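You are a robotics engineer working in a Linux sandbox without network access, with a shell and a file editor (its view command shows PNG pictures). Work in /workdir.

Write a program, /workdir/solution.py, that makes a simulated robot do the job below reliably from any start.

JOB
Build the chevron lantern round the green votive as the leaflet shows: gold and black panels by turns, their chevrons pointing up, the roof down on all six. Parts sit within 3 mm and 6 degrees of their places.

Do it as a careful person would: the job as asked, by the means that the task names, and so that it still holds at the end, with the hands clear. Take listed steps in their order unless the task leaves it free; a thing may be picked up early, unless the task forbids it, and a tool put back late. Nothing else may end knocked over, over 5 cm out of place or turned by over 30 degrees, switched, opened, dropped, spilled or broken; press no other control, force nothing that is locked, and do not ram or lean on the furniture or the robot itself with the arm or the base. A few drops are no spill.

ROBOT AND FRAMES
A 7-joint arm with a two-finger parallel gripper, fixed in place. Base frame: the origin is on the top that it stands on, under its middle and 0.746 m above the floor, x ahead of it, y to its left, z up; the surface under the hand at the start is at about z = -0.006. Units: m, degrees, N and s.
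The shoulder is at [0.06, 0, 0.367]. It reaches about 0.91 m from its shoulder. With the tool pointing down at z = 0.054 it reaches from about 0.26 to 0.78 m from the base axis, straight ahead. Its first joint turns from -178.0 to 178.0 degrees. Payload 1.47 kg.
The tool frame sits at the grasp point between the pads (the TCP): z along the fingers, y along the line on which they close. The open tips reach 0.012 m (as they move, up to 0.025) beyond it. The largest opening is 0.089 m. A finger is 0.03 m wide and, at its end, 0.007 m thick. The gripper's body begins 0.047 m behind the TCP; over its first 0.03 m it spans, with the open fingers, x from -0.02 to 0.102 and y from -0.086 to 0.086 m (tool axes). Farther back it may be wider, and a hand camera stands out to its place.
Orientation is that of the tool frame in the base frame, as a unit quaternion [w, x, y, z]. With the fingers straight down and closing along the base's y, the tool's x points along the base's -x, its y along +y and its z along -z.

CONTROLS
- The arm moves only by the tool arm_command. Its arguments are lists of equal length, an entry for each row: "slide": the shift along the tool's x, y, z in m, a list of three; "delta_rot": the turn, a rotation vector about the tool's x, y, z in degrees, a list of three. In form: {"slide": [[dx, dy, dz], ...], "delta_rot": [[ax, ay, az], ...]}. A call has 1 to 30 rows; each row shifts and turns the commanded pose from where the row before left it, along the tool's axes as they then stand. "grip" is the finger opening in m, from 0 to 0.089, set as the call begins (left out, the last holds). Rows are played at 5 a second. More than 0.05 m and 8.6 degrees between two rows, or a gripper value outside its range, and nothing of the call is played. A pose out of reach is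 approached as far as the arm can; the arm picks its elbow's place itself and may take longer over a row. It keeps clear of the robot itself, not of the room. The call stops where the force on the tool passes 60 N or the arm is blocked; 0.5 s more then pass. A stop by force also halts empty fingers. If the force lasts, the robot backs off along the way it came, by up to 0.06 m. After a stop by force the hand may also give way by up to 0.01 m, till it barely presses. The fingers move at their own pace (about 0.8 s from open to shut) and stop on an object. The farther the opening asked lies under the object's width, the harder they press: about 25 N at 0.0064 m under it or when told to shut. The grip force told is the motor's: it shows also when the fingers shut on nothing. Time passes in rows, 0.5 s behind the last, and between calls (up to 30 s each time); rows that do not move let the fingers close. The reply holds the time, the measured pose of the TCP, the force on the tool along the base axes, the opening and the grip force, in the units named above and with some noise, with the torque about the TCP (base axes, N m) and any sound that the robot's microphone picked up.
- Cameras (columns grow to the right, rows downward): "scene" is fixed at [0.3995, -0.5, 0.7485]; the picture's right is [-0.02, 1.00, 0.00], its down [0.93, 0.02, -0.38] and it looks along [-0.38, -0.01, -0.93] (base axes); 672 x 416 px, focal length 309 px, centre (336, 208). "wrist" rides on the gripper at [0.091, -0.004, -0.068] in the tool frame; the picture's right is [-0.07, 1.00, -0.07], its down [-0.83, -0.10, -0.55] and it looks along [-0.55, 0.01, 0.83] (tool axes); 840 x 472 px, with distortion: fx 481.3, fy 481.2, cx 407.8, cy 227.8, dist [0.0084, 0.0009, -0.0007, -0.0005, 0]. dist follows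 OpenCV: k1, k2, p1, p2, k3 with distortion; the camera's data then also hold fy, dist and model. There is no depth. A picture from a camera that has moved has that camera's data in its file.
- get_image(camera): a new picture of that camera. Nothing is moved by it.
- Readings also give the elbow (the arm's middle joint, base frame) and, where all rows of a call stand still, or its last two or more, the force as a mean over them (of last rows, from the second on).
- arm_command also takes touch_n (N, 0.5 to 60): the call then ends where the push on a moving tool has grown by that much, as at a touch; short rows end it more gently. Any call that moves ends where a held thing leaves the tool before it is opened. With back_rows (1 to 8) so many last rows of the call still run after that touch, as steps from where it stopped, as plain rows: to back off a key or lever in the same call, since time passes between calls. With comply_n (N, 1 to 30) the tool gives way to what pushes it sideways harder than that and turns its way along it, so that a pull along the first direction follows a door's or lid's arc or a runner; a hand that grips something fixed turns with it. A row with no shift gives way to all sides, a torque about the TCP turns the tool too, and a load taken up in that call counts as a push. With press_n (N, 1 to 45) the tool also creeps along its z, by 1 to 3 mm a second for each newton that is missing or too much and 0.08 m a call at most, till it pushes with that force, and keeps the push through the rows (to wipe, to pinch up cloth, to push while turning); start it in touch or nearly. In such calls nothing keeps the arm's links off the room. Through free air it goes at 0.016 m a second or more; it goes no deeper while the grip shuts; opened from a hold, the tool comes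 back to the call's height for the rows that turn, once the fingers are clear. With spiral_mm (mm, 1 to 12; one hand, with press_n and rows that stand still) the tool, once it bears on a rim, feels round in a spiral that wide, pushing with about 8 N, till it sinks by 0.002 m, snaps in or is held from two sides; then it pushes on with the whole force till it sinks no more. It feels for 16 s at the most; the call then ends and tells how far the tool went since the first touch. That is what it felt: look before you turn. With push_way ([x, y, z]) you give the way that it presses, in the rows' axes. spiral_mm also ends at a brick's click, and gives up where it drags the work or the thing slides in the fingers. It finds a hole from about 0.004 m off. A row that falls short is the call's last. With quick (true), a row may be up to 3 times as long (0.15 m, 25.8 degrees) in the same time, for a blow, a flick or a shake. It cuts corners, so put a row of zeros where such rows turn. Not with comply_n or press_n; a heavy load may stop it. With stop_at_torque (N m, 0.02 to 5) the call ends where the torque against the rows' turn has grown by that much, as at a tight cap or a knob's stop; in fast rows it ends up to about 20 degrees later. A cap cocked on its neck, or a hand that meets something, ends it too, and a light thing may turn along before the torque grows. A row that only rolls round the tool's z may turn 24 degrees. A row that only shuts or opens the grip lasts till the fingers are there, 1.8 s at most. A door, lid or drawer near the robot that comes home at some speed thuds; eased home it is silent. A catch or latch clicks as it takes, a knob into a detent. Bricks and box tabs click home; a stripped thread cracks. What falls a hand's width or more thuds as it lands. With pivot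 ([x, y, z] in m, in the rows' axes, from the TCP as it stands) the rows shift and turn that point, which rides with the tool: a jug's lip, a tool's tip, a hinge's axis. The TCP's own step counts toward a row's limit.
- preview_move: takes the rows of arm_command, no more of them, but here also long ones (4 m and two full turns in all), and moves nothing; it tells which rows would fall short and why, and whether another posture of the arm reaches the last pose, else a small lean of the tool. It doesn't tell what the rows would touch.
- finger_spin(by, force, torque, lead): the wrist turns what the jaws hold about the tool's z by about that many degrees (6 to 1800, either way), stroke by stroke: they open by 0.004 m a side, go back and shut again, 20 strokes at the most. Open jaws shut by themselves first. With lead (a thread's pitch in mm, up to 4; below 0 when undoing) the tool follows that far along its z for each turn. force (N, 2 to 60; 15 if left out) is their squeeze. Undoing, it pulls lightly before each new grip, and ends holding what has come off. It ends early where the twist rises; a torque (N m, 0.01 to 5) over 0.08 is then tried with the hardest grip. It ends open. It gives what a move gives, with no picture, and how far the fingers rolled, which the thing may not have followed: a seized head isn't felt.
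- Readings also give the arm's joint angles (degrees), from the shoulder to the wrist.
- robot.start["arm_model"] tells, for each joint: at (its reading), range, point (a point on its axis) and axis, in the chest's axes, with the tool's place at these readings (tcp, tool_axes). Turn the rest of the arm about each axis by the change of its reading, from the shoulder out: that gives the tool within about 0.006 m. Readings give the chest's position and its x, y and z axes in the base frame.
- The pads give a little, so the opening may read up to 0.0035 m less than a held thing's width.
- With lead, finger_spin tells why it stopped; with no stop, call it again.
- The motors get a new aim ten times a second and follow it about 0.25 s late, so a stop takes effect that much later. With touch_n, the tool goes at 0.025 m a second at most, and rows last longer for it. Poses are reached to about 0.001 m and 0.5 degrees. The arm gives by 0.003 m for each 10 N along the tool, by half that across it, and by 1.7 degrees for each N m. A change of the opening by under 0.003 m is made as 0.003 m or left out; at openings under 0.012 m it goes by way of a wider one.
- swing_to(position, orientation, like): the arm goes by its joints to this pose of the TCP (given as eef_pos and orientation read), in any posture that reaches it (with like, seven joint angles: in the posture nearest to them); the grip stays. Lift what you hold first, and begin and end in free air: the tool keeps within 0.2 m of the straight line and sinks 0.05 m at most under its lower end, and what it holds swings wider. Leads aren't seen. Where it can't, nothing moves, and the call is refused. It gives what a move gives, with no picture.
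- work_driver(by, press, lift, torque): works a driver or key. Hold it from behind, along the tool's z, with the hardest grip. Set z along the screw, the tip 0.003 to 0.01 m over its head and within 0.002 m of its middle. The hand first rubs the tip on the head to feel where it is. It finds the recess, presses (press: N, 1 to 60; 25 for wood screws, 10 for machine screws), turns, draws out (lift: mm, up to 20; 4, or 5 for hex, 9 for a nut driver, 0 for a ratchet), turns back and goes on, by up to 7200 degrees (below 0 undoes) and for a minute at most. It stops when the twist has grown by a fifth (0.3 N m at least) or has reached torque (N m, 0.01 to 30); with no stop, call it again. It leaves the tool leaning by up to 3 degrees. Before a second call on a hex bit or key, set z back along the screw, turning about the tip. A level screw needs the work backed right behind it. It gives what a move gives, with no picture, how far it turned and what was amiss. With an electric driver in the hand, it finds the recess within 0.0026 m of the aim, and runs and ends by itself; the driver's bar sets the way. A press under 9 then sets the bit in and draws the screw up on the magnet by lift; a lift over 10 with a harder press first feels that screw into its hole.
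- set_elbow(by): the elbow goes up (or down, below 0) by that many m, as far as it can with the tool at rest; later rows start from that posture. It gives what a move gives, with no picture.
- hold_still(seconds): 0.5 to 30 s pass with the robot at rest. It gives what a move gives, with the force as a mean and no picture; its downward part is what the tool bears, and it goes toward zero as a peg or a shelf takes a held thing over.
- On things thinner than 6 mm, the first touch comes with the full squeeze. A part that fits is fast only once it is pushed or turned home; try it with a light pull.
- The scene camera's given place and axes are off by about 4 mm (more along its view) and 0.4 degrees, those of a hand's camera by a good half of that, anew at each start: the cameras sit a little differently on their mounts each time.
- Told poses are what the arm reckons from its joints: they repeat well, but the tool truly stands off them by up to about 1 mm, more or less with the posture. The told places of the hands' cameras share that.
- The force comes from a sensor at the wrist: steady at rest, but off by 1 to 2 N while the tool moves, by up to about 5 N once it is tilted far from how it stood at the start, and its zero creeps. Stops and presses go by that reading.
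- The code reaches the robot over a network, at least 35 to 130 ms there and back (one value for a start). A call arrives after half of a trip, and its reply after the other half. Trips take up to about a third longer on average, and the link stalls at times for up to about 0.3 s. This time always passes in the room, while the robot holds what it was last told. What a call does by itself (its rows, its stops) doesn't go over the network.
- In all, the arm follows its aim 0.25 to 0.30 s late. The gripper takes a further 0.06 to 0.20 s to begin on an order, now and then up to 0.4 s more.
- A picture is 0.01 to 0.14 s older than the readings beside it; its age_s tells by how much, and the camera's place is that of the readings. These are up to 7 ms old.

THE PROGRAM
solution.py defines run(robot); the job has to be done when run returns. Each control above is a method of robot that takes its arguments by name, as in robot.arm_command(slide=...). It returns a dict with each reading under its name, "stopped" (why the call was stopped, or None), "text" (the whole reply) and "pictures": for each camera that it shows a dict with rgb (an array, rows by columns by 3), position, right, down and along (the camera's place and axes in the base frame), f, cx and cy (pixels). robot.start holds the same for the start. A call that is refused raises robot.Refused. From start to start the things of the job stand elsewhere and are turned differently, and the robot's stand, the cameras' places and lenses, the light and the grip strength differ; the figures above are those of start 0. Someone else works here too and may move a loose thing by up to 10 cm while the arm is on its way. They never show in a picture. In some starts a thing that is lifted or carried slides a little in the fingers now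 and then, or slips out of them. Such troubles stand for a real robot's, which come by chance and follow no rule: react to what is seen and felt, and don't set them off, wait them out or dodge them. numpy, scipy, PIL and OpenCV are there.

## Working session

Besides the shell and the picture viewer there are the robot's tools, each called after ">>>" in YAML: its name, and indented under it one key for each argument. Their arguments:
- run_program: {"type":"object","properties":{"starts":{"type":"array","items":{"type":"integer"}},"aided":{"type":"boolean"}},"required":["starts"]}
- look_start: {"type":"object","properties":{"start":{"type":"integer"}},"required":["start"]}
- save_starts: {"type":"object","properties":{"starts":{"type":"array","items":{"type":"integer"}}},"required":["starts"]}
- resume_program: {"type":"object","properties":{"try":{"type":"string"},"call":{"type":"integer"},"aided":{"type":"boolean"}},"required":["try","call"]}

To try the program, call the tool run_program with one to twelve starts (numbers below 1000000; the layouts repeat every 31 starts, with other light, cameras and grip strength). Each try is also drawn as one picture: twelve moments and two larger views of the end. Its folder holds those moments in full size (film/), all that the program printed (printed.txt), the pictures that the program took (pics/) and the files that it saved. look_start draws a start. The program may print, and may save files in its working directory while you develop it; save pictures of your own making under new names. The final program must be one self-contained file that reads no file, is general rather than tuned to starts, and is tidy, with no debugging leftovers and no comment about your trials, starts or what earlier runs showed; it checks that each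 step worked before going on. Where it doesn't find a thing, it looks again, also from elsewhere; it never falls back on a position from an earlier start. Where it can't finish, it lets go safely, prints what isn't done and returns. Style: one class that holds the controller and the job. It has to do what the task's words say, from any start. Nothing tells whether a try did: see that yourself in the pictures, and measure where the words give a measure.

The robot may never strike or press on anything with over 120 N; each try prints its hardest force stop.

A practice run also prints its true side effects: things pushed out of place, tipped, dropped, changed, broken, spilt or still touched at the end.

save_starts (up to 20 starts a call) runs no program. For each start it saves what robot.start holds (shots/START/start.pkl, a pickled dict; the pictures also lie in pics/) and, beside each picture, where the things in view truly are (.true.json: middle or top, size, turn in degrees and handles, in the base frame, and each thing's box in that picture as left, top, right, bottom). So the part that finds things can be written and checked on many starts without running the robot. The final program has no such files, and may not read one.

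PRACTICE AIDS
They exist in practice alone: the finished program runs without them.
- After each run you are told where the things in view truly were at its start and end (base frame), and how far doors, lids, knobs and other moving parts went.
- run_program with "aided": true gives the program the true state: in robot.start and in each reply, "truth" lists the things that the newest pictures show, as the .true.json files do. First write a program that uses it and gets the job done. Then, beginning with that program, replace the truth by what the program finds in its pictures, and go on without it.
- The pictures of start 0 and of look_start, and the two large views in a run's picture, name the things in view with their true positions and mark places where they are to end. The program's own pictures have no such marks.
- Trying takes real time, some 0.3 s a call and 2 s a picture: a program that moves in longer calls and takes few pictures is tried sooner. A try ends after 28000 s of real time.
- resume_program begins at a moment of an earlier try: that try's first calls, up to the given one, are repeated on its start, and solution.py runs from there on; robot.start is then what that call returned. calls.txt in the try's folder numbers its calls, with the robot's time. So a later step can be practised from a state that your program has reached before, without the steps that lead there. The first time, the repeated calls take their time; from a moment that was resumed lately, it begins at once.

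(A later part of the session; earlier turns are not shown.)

View /workdir/runs/032_start127/film.png

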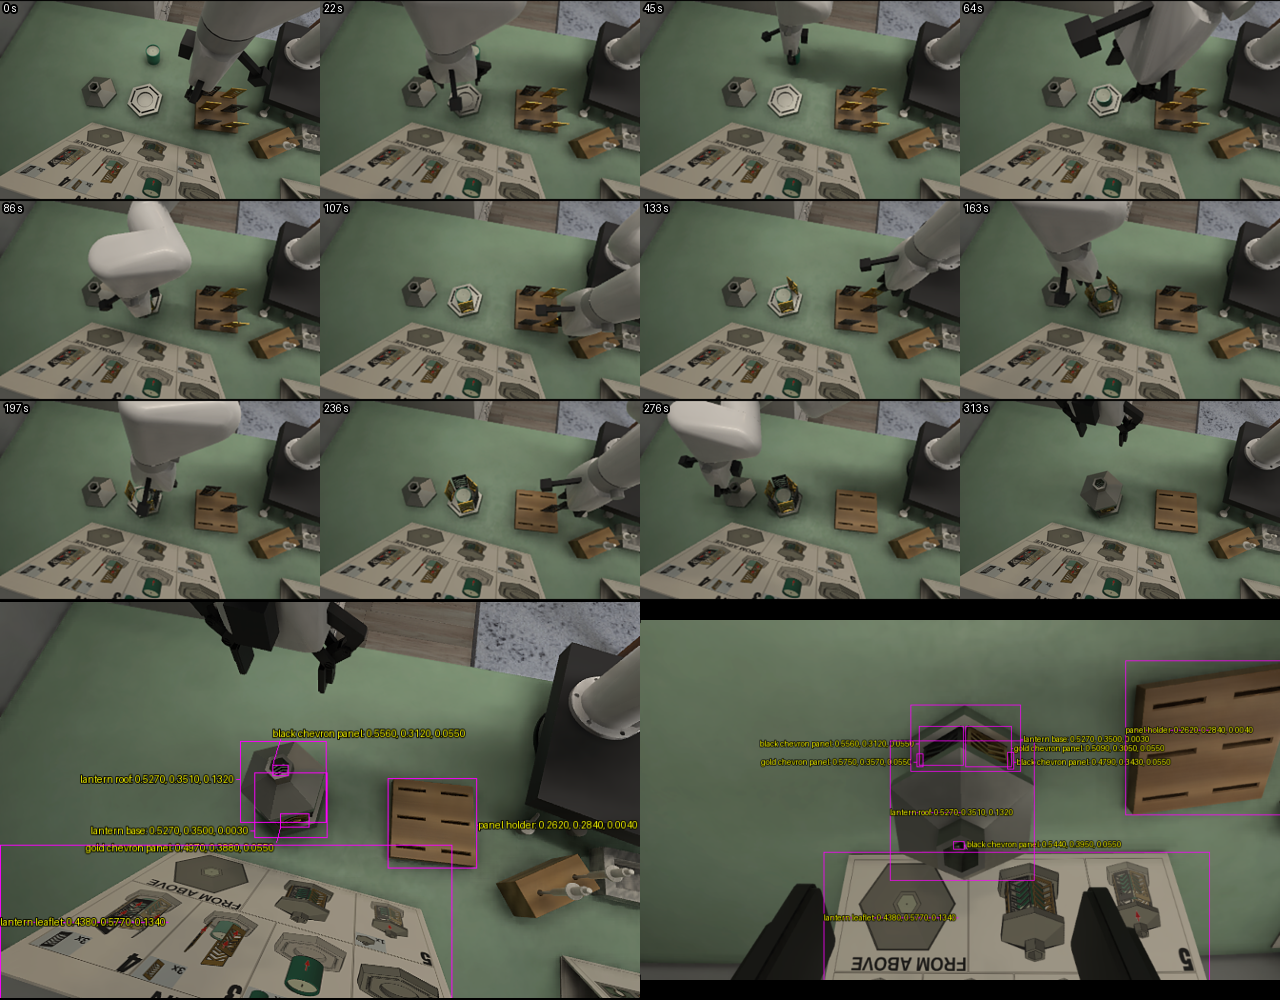

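>>> run_program:
  starts: [136,137,138,139,140,141,142,143,144,145,146,147]

```text
start 136: the program ran to its end; ended at 324 s after 153 calls; force stops 0; side effects: none; picture: runs/033_start136/film.png
truly, at the start (base frame, m): green votive middle [0.635, -0.336, 0.031], turned -72.0 degrees; gold chevron panel middle [0.397, -0.025, 0.061], turned 11.0 degrees; black chevron panel middle [0.375, 0.089, 0.061], turned 11.0 degrees; gold chevron panel middle [0.458, 0.105, 0.061], turned 11.0 degrees; black chevron panel middle [0.48, -0.008, 0.061], turned 11.0 degrees; gold chevron panel middle [0.386, 0.032, 0.061], turned 11.0 degrees; black chevron panel middle [0.469, 0.048, 0.061], turned 11.0 degrees; lantern roof middle [0.85, -0.242, 0.03], turned -49.0 degrees; panel holder middle [0.428, 0.038, 0.009], turned 11.0 degrees; lantern base middle [0.618, -0.124, 0.008], turned -35.0 degrees; pump stem middle [0.293, 0.157, 0.085], turned -55.0 degrees; pump stem middle [0.252, 0.215, 0.085], turned -55.0 degrees
truly, at the end (base frame, m): green votive middle [0.619, -0.125, 0.04], turned -55.0 degrees; gold chevron panel middle [0.589, -0.164, 0.061], turned -35.0 degrees; black chevron panel middle [0.645, -0.084, 0.061], turned -35.0 degrees; gold chevron panel middle [0.597, -0.08, 0.061], turned 25.0 degrees; black chevron panel middle [0.569, -0.12, 0.061], turned -95.0 degrees; black chevron panel middle [0.639, -0.169, 0.061], turned 25.0 degrees; lantern roof middle [0.618, -0.126, 0.14], turned -95.0 degrees; lantern base middle [0.618, -0.124, 0.008], turned -35.0 degrees; lantern leaflet middle [0.816, 0.078, 0.134], turned -32.0 degrees; panel holder middle [0.428, 0.038, 0.009], turned 11.0 degrees; pump stem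 middle [0.293, 0.157, 0.085], turned -55.0 degrees
The lantern is built.

start 137: the program ran to its end; ended at 311 s after 153 calls; force stops 0; side effects: none; picture: runs/033_start137/film.png
truly, at the start (base frame, m): green votive middle [0.646, 0.254, 0.027], turned -63.0 degrees; gold chevron panel middle [0.31, 0.34, 0.054], turned 33.0 degrees; black chevron panel middle [0.253, 0.426, 0.054], turned 33.0 degrees; gold chevron panel middle [0.372, 0.381, 0.054], turned 33.0 degrees; black chevron panel middle [0.344, 0.424, 0.054], turned 33.0 degrees; gold chevron panel middle [0.281, 0.383, 0.054], turned 33.0 degrees; black chevron panel middle [0.315, 0.467, 0.054], turned 33.0 degrees; lantern roof middle [0.79, 0.381, 0.026], turned 130.0 degrees; lantern base middle [0.507, 0.41, 0.007], turned 48.0 degrees; panel holder middle [0.314, 0.402, 0.007], turned 33.0 degrees; pump head middle [0.181, 0.285, 0.009], turned 6.0 degrees; pump stem middle [0.101, 0.384, 0.079], turned -3.0 degrees
truly, at the end (base frame, m): green votive middle [0.507, 0.411, 0.035], turned -44.0 degrees; black chevron panel middle [0.516, 0.454, 0.054], turned -12.0 degrees; gold chevron panel middle [0.474, 0.44, 0.054], turned 48.0 degrees; black chevron panel middle [0.539, 0.381, 0.054], turned 48.0 degrees; gold chevron panel middle [0.498, 0.368, 0.054], turned -12.0 degrees; black chevron panel middle [0.466, 0.397, 0.054], turned 108.0 degrees; lantern roof middle [0.508, 0.41, 0.124], turned 168.0 degrees; lantern base middle [0.507, 0.411, 0.007], turned 48.0 degrees; panel holder middle [0.314, 0.402, 0.007], turned 33.0 degrees; lantern leaflet middle [0.563, 0.674, 0.122], turned 7.0 degrees; pump head middle [0.181, 0.285, 0.009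], turned 6.0 degrees
The lantern is built.

start 138: the program ran to its end; ended at 317 s after 155 calls; force stops 0; side effects: none; picture: runs/033_start138/film.png
truly, at the start (base frame, m): green votive middle [0.653, 0.224, 0.03], turned 12.0 degrees; gold chevron panel middle [0.233, 0.308, 0.06], turned 4.0 degrees; black chevron panel middle [0.229, 0.365, 0.06], turned 4.0 degrees; gold chevron panel middle [0.308, 0.428, 0.06], turned 4.0 degrees; black chevron panel middle [0.225, 0.422, 0.06], turned 4.0 degrees; gold chevron panel middle [0.316, 0.314, 0.06], turned 4.0 degrees; black chevron panel middle [0.312, 0.371, 0.06], turned 4.0 degrees; lantern roof middle [0.655, 0.392, 0.029], turned 35.0 degrees; pump stem middle [0.037, 0.32, 0.08], turned 10.0 degrees; pump stem middle [-0.028, 0.308, 0.08], turned 10.0 degrees; pump holder middle [0.003, 0.314, 0.028], turned 10.0 degrees; soap set leaflet middle [-0.252, 0.493, 0.125], turned 14.0 degrees; panel holder middle [0.271, 0.366, 0.009], turned 4.0 degrees; pump head middle [-0.05, 0.208, 0.009], turned -4.0 degrees; pump head middle [0.02, 0.197, 0.009], turned 24.0 degrees
truly, at the end (base frame, m): green votive middle [0.476, 0.351, 0.04], turned 32.0 degrees; black chevron panel middle [0.488, 0.397, 0.06], turned -15.0 degrees; gold chevron panel middle [0.441, 0.385, 0.06], turned 45.0 degrees; black chevron panel middle [0.429, 0.338, 0.06], turned 105.0 degrees; gold chevron panel middle [0.463, 0.303, 0.06], turned -15.0 degrees; black chevron panel middle [0.509, 0.315, 0.06], turned 45.0 degrees; lantern roof middle [0.475, 0.35, 0.138], turned 45.0 degrees; lantern base middle [0.475, 0.35, 0.008], turned -15.0 degrees; panel holder middle [0.271,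 0.366, 0.009], turned 4.0 degrees; lantern leaflet middle [0.418, 0.6, 0.125], turned 11.0 degrees
The lantern is built.

start 139: the program ran to its end; ended at 314 s after 153 calls; force stops 0; side effects: none; picture: runs/033_start139/film.png
truly, at the start (base frame, m): green votive middle [0.379, 0.294, 0.026], turned 136.0 degrees; gold chevron panel middle [0.713, 0.118, 0.056], turned 179.0 degrees; black chevron panel middle [0.714, 0.175, 0.056], turned 179.0 degrees; gold chevron panel middle [0.628, 0.062, 0.056], turned 179.0 degrees; black chevron panel middle [0.711, 0.06, 0.056], turned 179.0 degrees; gold chevron panel middle [0.63, 0.177, 0.056], turned 179.0 degrees; black chevron panel middle [0.629, 0.119, 0.056], turned 179.0 degrees; lantern roof middle [0.228, 0.14, 0.025], turned 168.0 degrees; lantern base middle [0.448, 0.12, 0.004], turned -135.0 degrees; lantern leaflet middle [0.519, -0.195, 0.122], turned 173.0 degrees; panel holder middle [0.671, 0.121, 0.004], turned 179.0 degrees; pump stem middle [0.832, -0.053, 0.072], turned 141.0 degrees; pump head middle [0.821, 0.091, 0.004], turned 168.0 degrees
truly, at the end (base frame, m): gold chevron panel middle [0.413, 0.154, 0.056], turned -135.0 degrees; black chevron panel middle [0.401, 0.107, 0.056], turned -75.0 degrees; black chevron panel middle [0.483, 0.086, 0.056], turned -135.0 degrees; gold chevron panel middle [0.436, 0.073, 0.056], turned 165.0 degrees; black chevron panel middle [0.46, 0.168, 0.056], turned 165.0 degrees; lantern roof middle [0.448, 0.121, 0.135], turned 166.0 degrees; lantern base middle [0.448, 0.12, 0.004], turned -135.0 degrees; lantern leaflet middle [0.519, -0.195, 0.122], turned 173.0 degrees; panel holder middle [0.671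, 0.121, 0.004], turned 179.0 degrees
The lantern is built.

start 140: the program ran to its end; ended at 327 s after 164 calls; force stops 0; side effects: none; picture: runs/033_start140/film.png
truly, at the start (base frame, m): green votive middle [0.632, 0.048, 0.03], turned 42.0 degrees; gold chevron panel middle [0.32, 0.188, 0.059], turned 13.0 degrees; black chevron panel middle [0.332, 0.136, 0.059], turned 13.0 degrees; gold chevron panel middle [0.408, 0.153, 0.059], turned 13.0 degrees; black chevron panel middle [0.396, 0.205, 0.059], turned 13.0 degrees; gold chevron panel middle [0.308, 0.241, 0.059], turned 13.0 degrees; black chevron panel middle [0.384, 0.258, 0.059], turned 13.0 degrees; lantern roof middle [0.83, 0.33, 0.029], turned 115.0 degrees; panel holder middle [0.358, 0.194, 0.01], turned 13.0 degrees
truly, at the end (base frame, m): gold chevron panel middle [0.574, 0.23, 0.059], turned 82.0 degrees; black chevron panel middle [0.557, 0.273, 0.059], turned -38.0 degrees; gold chevron panel middle [0.511, 0.279, 0.059], turned 22.0 degrees; black chevron panel middle [0.546, 0.194, 0.059], turned 22.0 degrees; gold chevron panel middle [0.5, 0.201, 0.059], turned -38.0 degrees; lantern roof middle [0.53, 0.236, 0.132], turned 142.0 degrees; lantern base middle [0.529, 0.237, 0.009], turned 22.0 degrees; panel holder middle [0.358, 0.194, 0.01], turned 13.0 degrees; lantern leaflet middle [0.45, 0.462, 0.136], turned -5.0 degrees; pump head middle [0.188, 0.21, 0.01], turned 0.0 degrees
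The lantern is built.

start 141: the program ran to its end; ended at 301 s after 153 calls; force stops 0; side effects: none; picture: runs/033_start141/film.png
truly, at the start (base frame, m): green votive middle [0.313, -0.229, 0.024], turned -51.0 degrees; gold chevron panel middle [0.425, -0.52, 0.051], turned 149.0 degrees; black chevron panel middle [0.399, -0.564, 0.051], turned 149.0 degrees; gold chevron panel middle [0.335, -0.525, 0.051], turned 149.0 degrees; black chevron panel middle [0.361, -0.482, 0.051], turned 149.0 degrees; gold chevron panel middle [0.309, -0.569, 0.051], turned 149.0 degrees; black chevron panel middle [0.372, -0.608, 0.051], turned 149.0 degrees; lantern roof middle [0.174, -0.233, 0.023], turned 94.0 degrees; lantern base middle [0.244, -0.393, 0.004], turned 150.0 degrees; kitchen scale middle [0.831, -0.006, 0.173], turned -42.0 degrees; panel holder middle [0.368, -0.543, 0.004], turned 149.0 degrees
truly, at the end (base frame, m): gold chevron panel middle [0.221, -0.355, 0.051], turned 31.0 degrees; gold chevron panel middle [0.287, -0.391, 0.051], turned 91.0 degrees; black chevron panel middle [0.265, -0.354, 0.051], turned 150.0 degrees; gold chevron panel middle [0.222, -0.43, 0.051], turned 151.0 degrees; black chevron panel middle [0.2, -0.392, 0.051], turned 91.0 degrees; lantern roof middle [0.244, -0.393, 0.12], turned 90.0 degrees; lantern base middle [0.244, -0.392, 0.004], turned 151.0 degrees; panel holder middle [0.368, -0.543, 0.004], turned 149.0 degrees; lantern leaflet middle [-0.011, -0.474, 0.117], turned 105.0 degrees
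The lantern is built.

start 142: the program ran to its end; ended at 310 s after 154 calls; force stops 0; side effects: none; picture: runs/033_start142/film.png
truly, at the start (base frame, m): green votive middle [0.73, 0.16, 0.03], turned 85.0 degrees; gold chevron panel middle [0.389, 0.271, 0.057], turned -4.0 degrees; black chevron panel middle [0.392, 0.323, 0.057], turned -4.0 degrees; gold chevron panel middle [0.464, 0.266, 0.057], turned -4.0 degrees; black chevron panel middle [0.471, 0.375, 0.057], turned 176.0 degrees; gold chevron panel middle [0.396, 0.379, 0.057], turned -4.0 degrees; black chevron panel middle [0.468, 0.318, 0.057], turned 176.0 degrees; lantern roof middle [0.824, 0.36, 0.029], turned -3.0 degrees; panel holder middle [0.43, 0.323, 0.01], turned -4.0 degrees; lantern base middle [0.619, 0.34, 0.009], turned 10.0 degrees
truly, at the end (base frame, m): green votive middle [0.611, 0.335, 0.038], turned 103.0 degrees; gold chevron panel middle [0.652, 0.318, 0.057], turned 69.0 degrees; gold chevron panel middle [0.576, 0.307, 0.057], turned -51.0 degrees; black chevron panel middle [0.569, 0.35, 0.057], turned -111.0 degrees; gold chevron panel middle [0.603, 0.378, 0.057], turned 9.0 degrees; lantern roof middle [0.611, 0.335, 0.128], turned 9.0 degrees; lantern base middle [0.61, 0.334, 0.009], turned 9.0 degrees; panel holder middle [0.43, 0.323, 0.01], turned -4.0 degrees; lantern leaflet middle [0.647, 0.657, 0.133], turned 12.0 degrees
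The lantern is built.

start 143: the program ran to its end; ended at 344 s after 170 calls; force stops 0; side effects: none; picture: runs/033_start143/film.png
truly, at the start (base frame, m): green votive middle [0.438, 0.127, 0.032], turned 88.0 degrees; gold chevron panel middle [0.624, -0.221, 0.063], turned 150.0 degrees; black chevron panel middle [0.654, -0.171, 0.063], turned 150.0 degrees; gold chevron panel middle [0.58, -0.128, 0.063], turned 150.0 degrees; black chevron panel middle [0.61, -0.077, 0.063], turned 150.0 degrees; gold chevron panel middle [0.551, -0.179, 0.063], turned 150.0 degrees; black chevron panel middle [0.683, -0.12, 0.063], turned 150.0 degrees; lantern roof middle [0.239, 0.083, 0.031], turned 47.0 degrees; lantern leaflet middle [0.333, -0.321, 0.134], turned 142.0 degrees; lantern base middle [0.371, -0.053, 0.009], turned 110.0 degrees; pump stem middle [0.701, -0.425, 0.077], turned 114.0 degrees; panel holder middle [0.618, -0.147, 0.01], turned 150.0 degrees; pump stem middle [0.727, -0.483, 0.077], turned 114.0 degrees; pump holder middle [0.715, -0.454, 0.027], turned 114.0 degrees; pump head middle [0.733, -0.323, 0.009], turned 180.0 degrees
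truly, at the end (base frame, m): green votive middle [0.372, -0.052, 0.042], turned 60.0 degrees; gold chevron panel middle [0.333, -0.021, 0.063], turned -130.0 degrees; black chevron panel middle [0.409, -0.085, 0.063], turned -130.0 degrees; gold chevron panel middle [0.362, -0.102, 0.063], turned 170.0 degrees; black chevron panel middle [0.379, -0.004, 0.063], turned 170.0 degrees; gold chevron panel middle [0.418, -0.035, 0.063], turned 110.0 degrees; lantern roof middle [0.372, -0.053, 0.143], turned -10.0 degrees; lantern base middle [0.371, -0.053, 0.009], turned 110.0 degrees; lantern leaflet middle [0.333, -0.321, 0.134], turned 142.0 degrees; panel holder middle [0.618, -0.147, 0.01], turned 150.0 degrees
Setback: a part slipped out of the fingers
The lantern is built.

start 144: the program ran to its end; ended at 346 s after 177 calls; force stops 0; side effects: none; picture: runs/033_start144/film.png
truly, at the start (base frame, m): green votive middle [0.594, -0.162, 0.025], turned 174.0 degrees; gold chevron panel middle [0.372, -0.022, 0.052], turned -3.0 degrees; black chevron panel middle [0.375, 0.029, 0.052], turned -3.0 degrees; gold chevron panel middle [0.45, 0.025, 0.052], turned -3.0 degrees; black chevron panel middle [0.378, 0.081, 0.052], turned -3.0 degrees; gold chevron panel middle [0.447, -0.026, 0.052], turned -3.0 degrees; black chevron panel middle [0.453, 0.077, 0.052], turned -3.0 degrees; lantern roof middle [0.756, -0.023, 0.024], turned -3.0 degrees; pump stem middle [0.185, 0.238, 0.075], turned -21.0 degrees; panel holder middle [0.412, 0.025, 0.005], turned -3.0 degrees; pump holder middle [0.154, 0.249, 0.024], turned -21.0 degrees; pump head middle [0.17, 0.049, 0.006], turned 8.0 degrees; lantern base middle [0.587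, 0.02, 0.005], turned -33.0 degrees; lantern leaflet middle [0.7, 0.279, 0.136], turned -13.0 degrees
truly, at the end (base frame, m): green votive middle [0.587, 0.021, 0.033], turned -172.0 degrees; black chevron panel middle [0.611, 0.057, 0.052], turned -33.0 degrees; black chevron panel middle [0.607, -0.019, 0.052], turned 27.0 degrees; gold chevron panel middle [0.562, -0.017, 0.052], turned -33.0 degrees; black chevron panel middle [0.542, 0.023, 0.052], turned 87.0 degrees; lantern roof middle [0.587, 0.02, 0.123], turned 27.0 degrees; lantern base middle [0.586, 0.02, 0.005], turned -33.0 degrees; panel holder middle [0.412, 0.025, 0.005], turned -3.0 degrees; lantern leaflet middle [0.7, 0.279, 0.136], turned -13.0 degrees
Setback: a part slipped out of the fingers
The lantern is built.

start 145: the program ran to its end; ended at 304 s after 153 calls; force stops 0; side effects: none; picture: runs/033_start145/film.png
truly, at the start (base frame, m): green votive middle [0.476, 0.115, 0.029], turned -95.0 degrees; gold chevron panel middle [0.256, 0.321, 0.06], turned 21.0 degrees; black chevron panel middle [0.178, 0.292, 0.06], turned 21.0 degrees; gold chevron panel middle [0.277, 0.267, 0.06], turned 21.0 degrees; black chevron panel middle [0.218, 0.183, 0.06], turned 21.0 degrees; gold chevron panel middle [0.198, 0.237, 0.06], turned 21.0 degrees; black chevron panel middle [0.297, 0.213, 0.06], turned 21.0 degrees; lantern roof middle [0.645, 0.267, 0.028], turned -88.0 degrees; panel holder middle [0.238, 0.25, 0.007], turned 21.0 degrees; lantern base middle [0.476, 0.246, 0.007], turned -28.0 degrees; pump stem middle [0.051, 0.315, 0.082], turned -5.0 degrees; pump head middle [0.068, 0.19, 0.008], turned 20.0 degrees
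truly, at the end (base frame, m): gold chevron panel middle [0.449, 0.288, 0.06], turned 32.0 degrees; black chevron panel middle [0.502, 0.205, 0.06], turned 32.0 degrees; gold chevron panel middle [0.452, 0.203, 0.06], turned -28.0 degrees; black chevron panel middle [0.499, 0.291, 0.06], turned -28.0 degrees; black chevron panel middle [0.426, 0.244, 0.06], turned 92.0 degrees; lantern roof middle [0.476, 0.246, 0.139], turned -88.0 degrees; lantern base middle [0.476, 0.246, 0.007], turned -28.0 degrees; panel holder middle [0.238, 0.25, 0.007], turned 21.0 degrees; lantern leaflet middle [0.426, 0.543, 0.125], turned 7.0 degrees
The lantern is built.

start 146: the program ran to its end; ended at 309 s after 153 calls; force stops 0; side effects: none; picture: runs/033_start146/film.png
truly, at the start (base frame, m): green votive middle [0.549, 0.27, 0.025], turned 113.0 degrees; gold chevron panel middle [0.291, 0.394, 0.053], turned 20.0 degrees; black chevron panel middle [0.217, 0.366, 0.053], turned 20.0 degrees; gold chevron panel middle [0.254, 0.496, 0.053], turned 20.0 degrees; black chevron panel middle [0.198, 0.418, 0.053], turned 20.0 degrees; gold chevron panel middle [0.179, 0.469, 0.053], turned 20.0 degrees; black chevron panel middle [0.272, 0.445, 0.053], turned 20.0 degrees; lantern roof middle [0.68, 0.457, 0.024], turned 109.0 degrees; lantern base middle [0.508, 0.432, 0.003], turned 38.0 degrees; panel holder middle [0.236, 0.429, 0.004], turned 20.0 degrees; lantern leaflet middle [0.373, 0.671, 0.118], turned 14.0 degrees; pump stem middle [0.045, 0.383, 0.075], turned 14.0 degrees
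truly, at the end (base frame, m): gold chevron panel middle [0.555, 0.438, 0.053], turned 98.0 degrees; gold chevron panel middle [0.479, 0.469, 0.053], turned 38.0 degrees; black chevron panel middle [0.536, 0.394, 0.053], turned 38.0 degrees; gold chevron panel middle [0.49, 0.389, 0.053], turned -22.0 degrees; black chevron panel middle [0.462, 0.425, 0.053], turned 98.0 degrees; lantern roof middle [0.509, 0.432, 0.128], turned 98.0 degrees; lantern base middle [0.508, 0.432, 0.003], turned 38.0 degrees; lantern leaflet middle [0.373, 0.671, 0.118], turned 14.0 degrees; panel holder middle [0.236, 0.429, 0.004], turned 20.0 degrees; pump stem middle [0.045, 0.383, 0.075], turned 14.0 degrees
The lantern is built.

start 147: the program ran to its end; ended at 313 s after 153 calls; force stops 0; side effects: none; picture: runs/033_start147/film.png
truly, at the start (base frame, m): green votive middle [0.541, -0.503, 0.027], turned -174.0 degrees; gold chevron panel middle [0.232, -0.223, 0.055], turned -65.0 degrees; black chevron panel middle [0.2, -0.154, 0.055], turned -65.0 degrees; gold chevron panel middle [0.327, -0.178, 0.055], turned -65.0 degrees; black chevron panel middle [0.247, -0.132, 0.055], turned -65.0 degrees; gold chevron panel middle [0.294, -0.109, 0.055], turned -65.0 degrees; black chevron panel middle [0.279, -0.2, 0.055], turned -65.0 degrees; lantern roof middle [0.614, -0.385, 0.026], turned -178.0 degrees; pump stem middle [0.311, 0.122, 0.084], turned -50.0 degrees; lantern leaflet middle [0.635, -0.016, 0.122], turned -51.0 degrees; pump stem middle [0.265, 0.176, 0.084], turned -50.0 degrees; pump holder middle [0.287, 0.149, 0.029], turned -50.0 degrees; pump head middle [0.209, 0.085, 0.009], turned -12.0 degrees; panel holder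 middle [0.261, -0.167, 0.007], turned -65.0 degrees; lantern base middle [0.43, -0.284, 0.007], turned -62.0 degrees; pump head middle [0.133, 0.146, 0.009], turned -47.0 degrees
truly, at the end (base frame, m): green votive middle [0.43, -0.285, 0.036], turned -165.0 degrees; gold chevron panel middle [0.39, -0.305, 0.055], turned -62.0 degrees; black chevron panel middle [0.469, -0.263, 0.055], turned -62.0 degrees; gold chevron panel middle [0.431, -0.24, 0.055], turned -2.0 degrees; black chevron panel middle [0.427, -0.329, 0.055], turned -2.0 degrees; black chevron panel middle [0.391, -0.261, 0.055], turned -122.0 degrees; lantern roof middle [0.43, -0.285, 0.126], turned 178.0 degrees; lantern base middle [0.43, -0.284, 0.007], turned -62.0 degrees; panel holder middle [0.261, -0.167, 0.007], turned -64.0 degrees; lantern leaflet middle [0.635, -0.016, 0.122], turned -51.0 degrees; pump stem middle [0.311, 0.122, 0.084], turned -50.0 degrees
The lantern is built.
```

>>> run_program:
  starts: [148,149,150,151,152,153,154,5003,70011,31415,27182,161803]

```text
start 148: the program ran to its end; ended at 318 s after 153 calls; force stops 0; side effects: none; picture: runs/034_start148/film.png
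truly, at the start (base frame, m): green votive middle [0.756, -0.071, 0.025], turned -110.0 degrees; gold chevron panel middle [0.395, 0.069, 0.056], turned 4.0 degrees; black chevron panel middle [0.39, 0.128, 0.056], turned 4.0 degrees; gold chevron panel middle [0.476, 0.134, 0.056], turned 4.0 degrees; black chevron panel middle [0.481, 0.075, 0.056], turned 4.0 degrees; gold chevron panel middle [0.386, 0.187, 0.056], turned 4.0 degrees; black chevron panel middle [0.472, 0.194, 0.056], turned 4.0 degrees; lantern roof middle [0.882, 0.192, 0.024], turned 1.0 degrees
truly, at the end (base frame, m): green votive middle [0.635, 0.125, 0.034], turned -91.0 degrees; black chevron panel middle [0.635, 0.175, 0.056], turned -2.0 degrees; gold chevron panel middle [0.591, 0.151, 0.056], turned 58.0 degrees; black chevron panel middle [0.677, 0.098, 0.056], turned 58.0 degrees; black chevron panel middle [0.589, 0.101, 0.056], turned -62.0 degrees; lantern roof middle [0.635, 0.124, 0.137], turned -2.0 degrees; lantern base middle [0.634, 0.125, 0.002], turned -62.0 degrees; panel holder middle [0.433, 0.129, 0.002], turned 4.0 degrees; lantern leaflet middle [0.782, 0.444, 0.117], turned -6.0 degrees; pump stem middle [0.275, 0.35, 0.069], turned 2.0 degrees; pump head middle [0.258, 0.147, 0.001], turned 48.0 degrees
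The lantern is built.

start 149: the program ran to its end; ended at 317 s after 155 calls; force stops 0; side effects: none; picture: runs/034_start149/film.png
truly, at the start (base frame, m): green votive middle [0.635, 0.288, 0.022], turned -170.0 degrees; gold chevron panel middle [0.287, 0.316, 0.049], turned 24.0 degrees; black chevron panel middle [0.266, 0.362, 0.049], turned 24.0 degrees; gold chevron panel middle [0.355, 0.346, 0.049], turned 24.0 degrees; black chevron panel middle [0.334, 0.393, 0.049], turned 24.0 degrees; gold chevron panel middle [0.313, 0.439, 0.049], turned 24.0 degrees; black chevron panel middle [0.245, 0.409, 0.049], turned 24.0 degrees; lantern roof middle [0.676, 0.48, 0.021], turned -4.0 degrees; pump stem middle [0.053, 0.415, 0.076], turned 61.0 degrees; pump stem middle [0.021, 0.355, 0.076], turned 61.0 degrees; panel holder middle [0.301, 0.375, 0.003], turned 24.0 degrees; pump head middle [0.078, 0.263, 0.005], turned -17.0 degrees; pump holder middle [0.037, 0.384, 0.024], turned 61.0 degrees; pump head middle [-0.017, 0.259, 0.005], turned 8.0 degrees; lantern base middle [0.512, 0.303, 0.002], turned -5.0 degrees
truly, at the end (base frame, m): green votive middle [0.513, 0.304, 0.031], turned -163.0 degrees; black chevron panel middle [0.516, 0.347, 0.049], turned -5.0 degrees; gold chevron panel middle [0.508, 0.26, 0.049], turned -5.0 degrees; black chevron panel middle [0.473, 0.286, 0.049], turned 115.0 degrees; gold chevron panel middle [0.476, 0.329, 0.049], turned 55.0 degrees; black chevron panel middle [0.548, 0.279, 0.049], turned 55.0 degrees; lantern roof middle [0.513, 0.304, 0.119], turned -5.0 degrees; lantern base middle [0.512, 0.304, 0.002], turned -5.0 degrees; panel holder middle [0.301, 0.376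, 0.003], turned 24.0 degrees
The lantern is built.

start 150: the program ran to its end; ended at 310 s after 153 calls; force stops 0; side effects: none; picture: runs/034_start150/film.png
truly, at the start (base frame, m): green votive middle [0.671, -0.018, 0.027], turned -176.0 degrees; gold chevron panel middle [0.419, 0.257, 0.057], turned -14.0 degrees; black chevron panel middle [0.405, 0.203, 0.057], turned -14.0 degrees; gold chevron panel middle [0.511, 0.291, 0.057], turned -14.0 degrees; black chevron panel middle [0.484, 0.183, 0.057], turned -14.0 degrees; gold chevron panel middle [0.432, 0.311, 0.057], turned -14.0 degrees; black chevron panel middle [0.497, 0.237, 0.057], turned -14.0 degrees; lantern roof middle [0.832, 0.171, 0.026], turned -170.0 degrees
truly, at the end (base frame, m): green votive middle [0.668, 0.183, 0.036], turned -155.0 degrees; black chevron panel middle [0.67, 0.231, 0.057], turned -4.0 degrees; gold chevron panel middle [0.627, 0.21, 0.057], turned 56.0 degrees; black chevron panel middle [0.706, 0.156, 0.057], turned 56.0 degrees; black chevron panel middle [0.624, 0.163, 0.057], turned -64.0 degrees; lantern roof middle [0.668, 0.183, 0.133], turned 176.0 degrees; lantern base middle [0.667, 0.183, 0.006], turned -4.0 degrees; panel holder middle [0.458, 0.244, 0.006], turned -14.0 degrees; lantern leaflet middle [0.805, 0.432, 0.118], turned -9.0 degrees
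The lantern is built.

start 151: the program ran to its end; ended at 306 s after 153 calls; force stops 0; side effects: none; picture: runs/034_start151/film.png
truly, at the start (base frame, m): green votive middle [0.711, 0.252, 0.023], turned -158.0 degrees; gold chevron panel middle [0.23, 0.194, 0.05], turned -12.0 degrees; black chevron panel middle [0.315, 0.23, 0.05], turned -12.0 degrees; gold chevron panel middle [0.326, 0.281, 0.05], turned -12.0 degrees; black chevron panel middle [0.241, 0.245, 0.05], turned -12.0 degrees; gold chevron panel middle [0.304, 0.179, 0.05], turned -12.0 degrees; black chevron panel middle [0.252, 0.296, 0.05], turned -12.0 degrees; lantern roof middle [0.704, 0.406, 0.022], turned -111.0 degrees; lantern base middle [0.491, 0.374, 0.002], turned 17.0 degrees; panel holder middle [0.278, 0.235, 0.003], turned -12.0 degrees; lantern leaflet middle [0.359, 0.552, 0.128], turned 17.0 degrees; pump stem middle [0.1, 0.395, 0.072], turned 9.0 degrees
truly, at the end (base frame, m): gold chevron panel middle [0.534, 0.364, 0.05], turned 77.0 degrees; gold chevron panel middle [0.478, 0.416, 0.05], turned 17.0 degrees; gold chevron panel middle [0.461, 0.341, 0.05], turned -43.0 degrees; black chevron panel middle [0.447, 0.383, 0.05], turned 77.0 degrees; lantern roof middle [0.491, 0.374, 0.121], turned -103.0 degrees; lantern leaflet middle [0.359, 0.552, 0.128], turned 17.0 degrees; lantern base middle [0.491, 0.374, 0.002], turned 17.0 degrees; panel holder middle [0.278, 0.235, 0.003], turned -12.0 degrees; pump stem middle [0.1, 0.395, 0.072], turned 9.0 degrees; pump stem middle [0.036, 0.385, 0.072], turned 9.0 degrees; pump holder middle [0.068, 0.391, 0.022], turned 9.0 degrees
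The lantern is built.

start 152: the program ran to its end; ended at 313 s after 153 calls; force stops 0; side effects: none; picture: runs/034_start152/film.png
truly, at the start (base frame, m): green votive middle [0.749, -0.023, 0.031], turned 10.0 degrees; gold chevron panel middle [0.303, 0.235, 0.062], turned 9.0 degrees; black chevron panel middle [0.312, 0.176, 0.062], turned 9.0 degrees; gold chevron panel middle [0.397, 0.189, 0.062], turned 9.0 degrees; black chevron panel middle [0.388, 0.248, 0.062], turned 9.0 degrees; gold chevron panel middle [0.294, 0.294, 0.062], turned 9.0 degrees; black chevron panel middle [0.379, 0.307, 0.062], turned 9.0 degrees; lantern roof middle [0.796, 0.133, 0.03], turned -28.0 degrees; panel holder middle [0.346, 0.239, 0.008], turned 9.0 degrees; lantern base middle [0.541, 0.114, 0.008], turned -55.0 degrees; pump stem middle [0.161, 0.315, 0.075], turned -20.0 degrees; pump head middle [0.122, 0.228, 0.008], turned -27.0 degrees; pump stem middle [0.103, 0.338, 0.075], turned -20.0 degrees; pump holder middle [0.133, 0.326, 0.026], turned -20.0 degrees; pump head middle [0.059, 0.233, 0.008], turned -15.0 degrees
truly, at the end (base frame, m): green votive middle [0.542, 0.114, 0.041], turned 25.0 degrees; gold chevron panel middle [0.587, 0.091, 0.062], turned 65.0 degrees; gold chevron panel middle [0.537, 0.164, 0.062], turned 5.0 degrees; gold chevron panel middle [0.499, 0.085, 0.062], turned -55.0 degrees; black chevron panel middle [0.495, 0.136, 0.062], turned 65.0 degrees; lantern roof middle [0.542, 0.114, 0.144], turned -55.0 degrees; lantern base middle [0.541, 0.114, 0.008], turned -55.0 degrees; panel holder middle [0.346, 0.239, 0.008], turned 9.0 degrees; lantern leaflet middle [0.677, 0.441, 0.128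], turned -14.0 degrees; pump stem middle [0.161, 0.315, 0.075], turned -20.0 degrees
The lantern is built.

start 153: the program ran to its end; ended at 313 s after 153 calls; force stops 0; side effects: none; picture: runs/034_start153/film.png
truly, at the start (base frame, m): green votive middle [0.755, -0.032, 0.021], turned 162.0 degrees; gold chevron panel middle [0.473, 0.266, 0.048], turned -2.0 degrees; black chevron panel middle [0.4, 0.32, 0.048], turned -2.0 degrees; gold chevron panel middle [0.471, 0.215, 0.048], turned -2.0 degrees; black chevron panel middle [0.397, 0.218, 0.048], turned -2.0 degrees; gold chevron panel middle [0.399, 0.269, 0.048], turned -2.0 degrees; black chevron panel middle [0.475, 0.317, 0.048], turned -2.0 degrees; lantern roof middle [0.804, 0.2, 0.02], turned 167.0 degrees; pump stem middle [0.27, 0.265, 0.074], turned -23.0 degrees; pump holder middle [0.239, 0.279, 0.022], turned -23.0 degrees; panel holder middle [0.436, 0.265, 0.001], turned -2.0 degrees; pump head middle [0.231, 0.183, 0.003], turned -26.0 degrees; lantern base middle [0.598, 0.219, 0.001], turned 50.0 degrees; lantern leaflet middle [0.674, 0.482, 0.12], turned -2.0 degrees
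truly, at the end (base frame, m): green votive middle [0.599, 0.217, 0.029], turned -172.0 degrees; gold chevron panel middle [0.566, 0.244, 0.048], turned 51.0 degrees; black chevron panel middle [0.634, 0.189, 0.048], turned 51.0 degrees; gold chevron panel middle [0.592, 0.173, 0.048], turned -9.0 degrees; black chevron panel middle [0.606, 0.26, 0.048], turned -9.0 degrees; black chevron panel middle [0.558, 0.202, 0.048], turned 111.0 degrees; lantern roof middle [0.6, 0.216, 0.117], turned -129.0 degrees; lantern base middle [0.599, 0.216, 0.001], turned 51.0 degrees; panel holder middle [0.436, 0.265, 0.001], turned -2.0 degrees; pump stem middle [0.27, 0.265, 0.074], turned -23.0 degrees; lantern leaflet middle [0.674, 0.482, 0.12], turned -2.0 degrees
The lantern is built.

start 154: the program ran to its end; ended at 386 s after 211 calls; force stops 0; side effects: none; picture: runs/034_start154/film.png
truly, at the start (base frame, m): green votive middle [0.719, 0.141, 0.033], turned -9.0 degrees; gold chevron panel middle [0.334, 0.229, 0.064], turned 22.0 degrees; black chevron panel middle [0.312, 0.283, 0.064], turned 22.0 degrees; gold chevron panel middle [0.369, 0.369, 0.064], turned 22.0 degrees; black chevron panel middle [0.413, 0.261, 0.064], turned 22.0 degrees; gold chevron panel middle [0.29, 0.337, 0.064], turned 22.0 degrees; black chevron panel middle [0.391, 0.315, 0.064], turned 22.0 degrees; lantern roof middle [0.755, 0.287, 0.032], turned 101.0 degrees; panel holder middle [0.353, 0.297, 0.011], turned 22.0 degrees; pump stem middle [0.139, 0.355, 0.082], turned 6.0 degrees; lantern leaflet middle [0.624, 0.512, 0.131], turned -1.0 degrees; lantern base middle [0.544, 0.208, 0.011], turned 16.0 degrees; pump stem middle [0.073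, 0.35, 0.082], turned 6.0 degrees; pump holder middle [0.107, 0.352, 0.03], turned 6.0 degrees; pump head middle [0.152, 0.231, 0.011], turned 46.0 degrees
truly, at the end (base frame, m): green votive middle [0.545, 0.208, 0.043], turned -4.0 degrees; gold chevron panel middle [0.593, 0.195, 0.064], turned 76.0 degrees; gold chevron panel middle [0.53, 0.256, 0.064], turned 16.0 degrees; black chevron panel middle [0.557, 0.16, 0.064], turned 16.0 degrees; gold chevron panel middle [0.509, 0.173, 0.064], turned -44.0 degrees; black chevron panel middle [0.496, 0.22, 0.064], turned 76.0 degrees; lantern roof middle [0.545, 0.208, 0.144], turned 76.0 degrees; lantern base middle [0.544, 0.208, 0.011], turned 16.0 degrees; panel holder middle [0.353, 0.297, 0.011], turned 22.0 degrees; lantern leaflet middle [0.624, 0.512, 0.131], turned -1.0 degrees; pump stem middle [0.139, 0.355, 0.082], turned 6.0 degrees; pump head middle [0.152, 0.231, 0.011], turned 46.0 degrees
Setback: the votive does not enter its seat
Setback: a part slipped out of the fingers
The lantern is built.

start 5003: the program ran to its end; ended at 320 s after 153 calls; force stops 0; side effects: none; picture: runs/034_start5003/film.png
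truly, at the start (base frame, m): green votive middle [0.635, -0.336, 0.031], turned -72.0 degrees; gold chevron panel middle [0.397, -0.025, 0.061], turned 11.0 degrees; black chevron panel middle [0.375, 0.089, 0.061], turned 11.0 degrees; gold chevron panel middle [0.458, 0.105, 0.061], turned 11.0 degrees; black chevron panel middle [0.48, -0.008, 0.061], turned 11.0 degrees; gold chevron panel middle [0.386, 0.032, 0.061], turned 11.0 degrees; black chevron panel middle [0.469, 0.048, 0.061], turned 11.0 degrees; lantern roof middle [0.85, -0.242, 0.03], turned -49.0 degrees; panel holder middle [0.428, 0.038, 0.009], turned 11.0 degrees; lantern base middle [0.618, -0.124, 0.008], turned -35.0 degrees; pump stem middle [0.293, 0.157, 0.085], turned -55.0 degrees; pump stem middle [0.252, 0.215, 0.085], turned -55.0 degrees; pump holder middle [0.272, 0.186, 0.03], turned -55.0 degrees; pump head middle [0.182, 0.122, 0.009], turned -68.0 degrees; lantern leaflet middle [0.816, 0.078, 0.134], turned -32.0 degrees
truly, at the end (base frame, m): green votive middle [0.619, -0.124, 0.04], turned -55.0 degrees; gold chevron panel middle [0.589, -0.164, 0.061], turned -35.0 degrees; black chevron panel middle [0.645, -0.083, 0.061], turned -35.0 degrees; gold chevron panel middle [0.597, -0.078, 0.061], turned 25.0 degrees; black chevron panel middle [0.569, -0.119, 0.061], turned -95.0 degrees; black chevron panel middle [0.639, -0.168, 0.061], turned 25.0 degrees; lantern roof middle [0.617, -0.122, 0.14], turned -95.0 degrees; lantern base middle [0.618, -0.124, 0.008], turned -35.0 degrees; lantern leaflet middle [0.816, 0.078, 0.134], turned -32.0 degrees; panel holder middle [0.428, 0.038, 0.009], turned 11.0 degrees; pump stem middle [0.293, 0.157, 0.085],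 turned -55.0 degrees
The lantern is built.

start 70011: the program ran to its end; ended at 310 s after 153 calls; force stops 0; side effects: none; picture: runs/034_start70011/film.png
truly, at the start (base frame, m): green votive middle [0.646, 0.254, 0.027], turned -63.0 degrees; gold chevron panel middle [0.31, 0.34, 0.054], turned 33.0 degrees; black chevron panel middle [0.253, 0.426, 0.054], turned 33.0 degrees; gold chevron panel middle [0.372, 0.381, 0.054], turned 33.0 degrees; black chevron panel middle [0.344, 0.424, 0.054], turned 33.0 degrees; gold chevron panel middle [0.281, 0.383, 0.054], turned 33.0 degrees; black chevron panel middle [0.315, 0.467, 0.054], turned 33.0 degrees; lantern roof middle [0.79, 0.381, 0.026], turned 130.0 degrees
truly, at the end (base frame, m): green votive middle [0.508, 0.411, 0.035], turned -44.0 degrees; black chevron panel middle [0.515, 0.454, 0.054], turned -12.0 degrees; gold chevron panel middle [0.474, 0.44, 0.054], turned 48.0 degrees; black chevron panel middle [0.539, 0.381, 0.054], turned 48.0 degrees; gold chevron panel middle [0.498, 0.368, 0.054], turned -12.0 degrees; black chevron panel middle [0.465, 0.397, 0.054], turned 108.0 degrees; lantern roof middle [0.507, 0.411, 0.124], turned 168.0 degrees; lantern base middle [0.507, 0.41, 0.007], turned 48.0 degrees; panel holder middle [0.314, 0.402, 0.007], turned 33.0 degrees; lantern leaflet middle [0.563, 0.674, 0.122], turned 7.0 degrees; pump head middle [0.181, 0.285, 0.009], turned 6.0 degrees
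The lantern is built.

start 31415: the program ran to its end; ended at 324 s after 153 calls; force stops 0; side effects: none; picture: runs/034_start31415/film.png
truly, at the start (base frame, m): green votive middle [0.635, -0.336, 0.031], turned -72.0 degrees; gold chevron panel middle [0.398, -0.024, 0.061], turned 11.0 degrees; black chevron panel middle [0.375, 0.089, 0.061], turned 11.0 degrees; gold chevron panel middle [0.457, 0.105, 0.061], turned 11.0 degrees; black chevron panel middle [0.48, -0.008, 0.061], turned 11.0 degrees; gold chevron panel middle [0.386, 0.032, 0.061], turned 11.0 degrees; black chevron panel middle [0.469, 0.049, 0.061], turned 11.0 degrees; lantern roof middle [0.85, -0.242, 0.03], turned -49.0 degrees; panel holder middle [0.428, 0.038, 0.009], turned 11.0 degrees; lantern base middle [0.618, -0.123, 0.008], turned -35.0 degrees; pump stem middle [0.293, 0.157, 0.085], turned -55.0 degrees; lantern leaflet middle [0.816, 0.079, 0.134], turned -32.0 degrees; pump stem middle [0.252, 0.215, 0.085], turned -55.0 degrees; pump holder middle [0.272, 0.186, 0.03], turned -55.0 degrees; pump head middle [0.182, 0.122, 0.009], turned -68.0 degrees
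truly, at the end (base frame, m): green votive middle [0.619, -0.123, 0.04], turned -55.0 degrees; gold chevron panel middle [0.59, -0.164, 0.061], turned -34.0 degrees; black chevron panel middle [0.645, -0.082, 0.061], turned -34.0 degrees; gold chevron panel middle [0.597, -0.079, 0.061], turned 25.0 degrees; black chevron panel middle [0.569, -0.119, 0.061], turned -94.0 degrees; black chevron panel middle [0.639, -0.168, 0.061], turned 26.0 degrees; lantern roof middle [0.619, -0.124, 0.14], turned -94.0 degrees; lantern base middle [0.618, -0.123, 0.008], turned -34.0 degrees; lantern leaflet middle [0.816, 0.079, 0.134], turned -32.0 degrees; panel holder middle [0.428, 0.038, 0.009], turned 11.0 degrees; pump stem middle [0.293, 0.157, 0.085], turned -55.0 degrees
The lantern is built.

start 27182: the program ran to its end; ended at 306 s after 153 calls; force stops 0; side effects: none; picture: runs/034_start27182/film.png
truly, at the start (base frame, m): green votive middle [0.671, -0.018, 0.027], turned -176.0 degrees; gold chevron panel middle [0.419, 0.257, 0.057], turned -14.0 degrees; black chevron panel middle [0.405, 0.203, 0.057], turned -14.0 degrees; gold chevron panel middle [0.511, 0.291, 0.057], turned -14.0 degrees; black chevron panel middle [0.484, 0.183, 0.057], turned -14.0 degrees; gold chevron panel middle [0.432, 0.311, 0.057], turned -14.0 degrees; black chevron panel middle [0.497, 0.237, 0.057], turned -14.0 degrees; lantern roof middle [0.832, 0.171, 0.026], turned -170.0 degrees; kitchen scale tare button middle [0.698, -0.584, 0.184], slid to -0.0 (shut 0.0, open 0.002)
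truly, at the end (base frame, m): green votive middle [0.668, 0.184, 0.036], turned -158.0 degrees; black chevron panel middle [0.671, 0.231, 0.057], turned -4.0 degrees; gold chevron panel middle [0.628, 0.209, 0.057], turned 56.0 degrees; black chevron panel middle [0.706, 0.156, 0.057], turned 56.0 degrees; black chevron panel middle [0.624, 0.163, 0.057], turned -64.0 degrees; lantern roof middle [0.668, 0.183, 0.133], turned 176.0 degrees; lantern base middle [0.667, 0.183, 0.006], turned -4.0 degrees; panel holder middle [0.458, 0.244, 0.006], turned -14.0 degrees; lantern leaflet middle [0.805, 0.432, 0.118], turned -9.0 degrees
truly, parts that move: kitchen scale tare button slides from 0 (shut) to 2 (open) mm: -0 at the start, -0 to -0 on the way, -0 at the end
The lantern is built.

start 161803: the program ran to its end; ended at 310 s after 153 calls; force stops 0; side effects: none; picture: runs/034_start161803/film.png
truly, at the start (base frame, m): green votive middle [0.653, 0.224, 0.03], turned 12.0 degrees; gold chevron panel middle [0.233, 0.308, 0.06], turned 4.0 degrees; black chevron panel middle [0.229, 0.365, 0.06], turned 4.0 degrees; gold chevron panel middle [0.308, 0.428, 0.06], turned 4.0 degrees; black chevron panel middle [0.225, 0.422, 0.06], turned 4.0 degrees; gold chevron panel middle [0.316, 0.314, 0.06], turned 4.0 degrees; black chevron panel middle [0.312, 0.371, 0.06], turned 4.0 degrees; lantern roof middle [0.655, 0.392, 0.029], turned 35.0 degrees; lantern base middle [0.475, 0.35, 0.008], turned -15.0 degrees; panel holder middle [0.271, 0.366, 0.009], turned 4.0 degrees; lantern leaflet middle [0.418, 0.6, 0.125], turned 11.0 degrees
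truly, at the end (base frame, m): green votive middle [0.476, 0.35, 0.04], turned 32.0 degrees; gold chevron panel middle [0.523, 0.362, 0.06], turned 105.0 degrees; black chevron panel middle [0.488, 0.397, 0.06], turned -15.0 degrees; gold chevron panel middle [0.442, 0.385, 0.06], turned 45.0 degrees; black chevron panel middle [0.429, 0.337, 0.06], turned 105.0 degrees; gold chevron panel middle [0.463, 0.303, 0.06], turned -15.0 degrees; black chevron panel middle [0.51, 0.316, 0.06], turned 45.0 degrees; lantern roof middle [0.475, 0.35, 0.138], turned 45.0 degrees; lantern base middle [0.476, 0.35, 0.008], turned -15.0 degrees; panel holder middle [0.271, 0.366, 0.009], turned 4.0 degrees; lantern leaflet middle [0.418, 0.6, 0.125], turned 11.0 degrees
The lantern is built.
```

```bash
cd /workdir && sed -n 22,80p runs/034_start154/calls.txt | cut -c1-150; ls runs/034_start154/pics | grep png | head -30 | tr '\n' ' '
```

```text
22 45.8 s arm_command
23 47.3 s arm_command
24 50.7 s arm_command
25 50.8 s get_image
26 52.1 s arm_command
27 53.3 s arm_command
28 53.3 s get_image
29 55.4 s arm_command
30 55.5 s get_image
31 56.9 s arm_command
32 56.9 s get_image
33 58.4 s arm_command
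34 59.3 s swing_to
35 61.5 s arm_command
36 62.4 s swing_to
37 63.2 s swing_to
38 64.0 s arm_command
39 65.1 s swing_to
40 66.1 s swing_to
41 67.3 s swing_to
42 68.5 s swing_to
43 69.3 s arm_command
44 70.1 s swing_to
45 71.0 s swing_to
46 73.0 s arm_command
47 75.7 s arm_command
48 77.1 s arm_command
49 79.1 s arm_command
50 79.9 s swing_to
51 81.1 s arm_command
52 83.1 s arm_command
53 84.8 s arm_command
54 87.7 s swing_to
55 90.3 s arm_command
56 90.4 s get_image
57 91.8 s arm_command
58 91.9 s get_image
59 95.1 s arm_command
60 95.2 s get_image
61 97.8 s arm_command
62 97.9 s get_image
63 99.4 s arm_command
64 100.8 s arm_command
65 104.2 s arm_command
66 104.3 s get_image
67 105.8 s arm_command
68 109.6 s arm_command
69 109.7 s get_image
70 111.2 s arm_command
71 113.2 s arm_command
72 114.0 s swing_to
73 116.8 s arm_command
74 116.9 s get_image
75 121.4 s arm_command
76 121.5 s get_image
77 124.7 s arm_command
78 124.8 s get_image
79 126.6 s arm_command
80 128.2 s arm_command
000_scene.png 000_wrist.png 005_wrist.png 007_wrist.png 010_wrist.png 014_wrist.png 017_wrist.png 019_wrist.png 022_wrist.png 024_wrist.png 027_wrist.png 032_wrist.png 035_wrist.png 037_wrist.png 040_wrist.png 069_wrist.png 071_wrist.png 074_wrist.png 076_wrist.png 081_wrist.png 085_wrist.png 091_wrist.png 093_wrist.png 096_wrist.png 101_wrist.png 111_wrist.png 113_wrist.png 116_wrist.png 120_wrist.png 130_wrist.png 
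```

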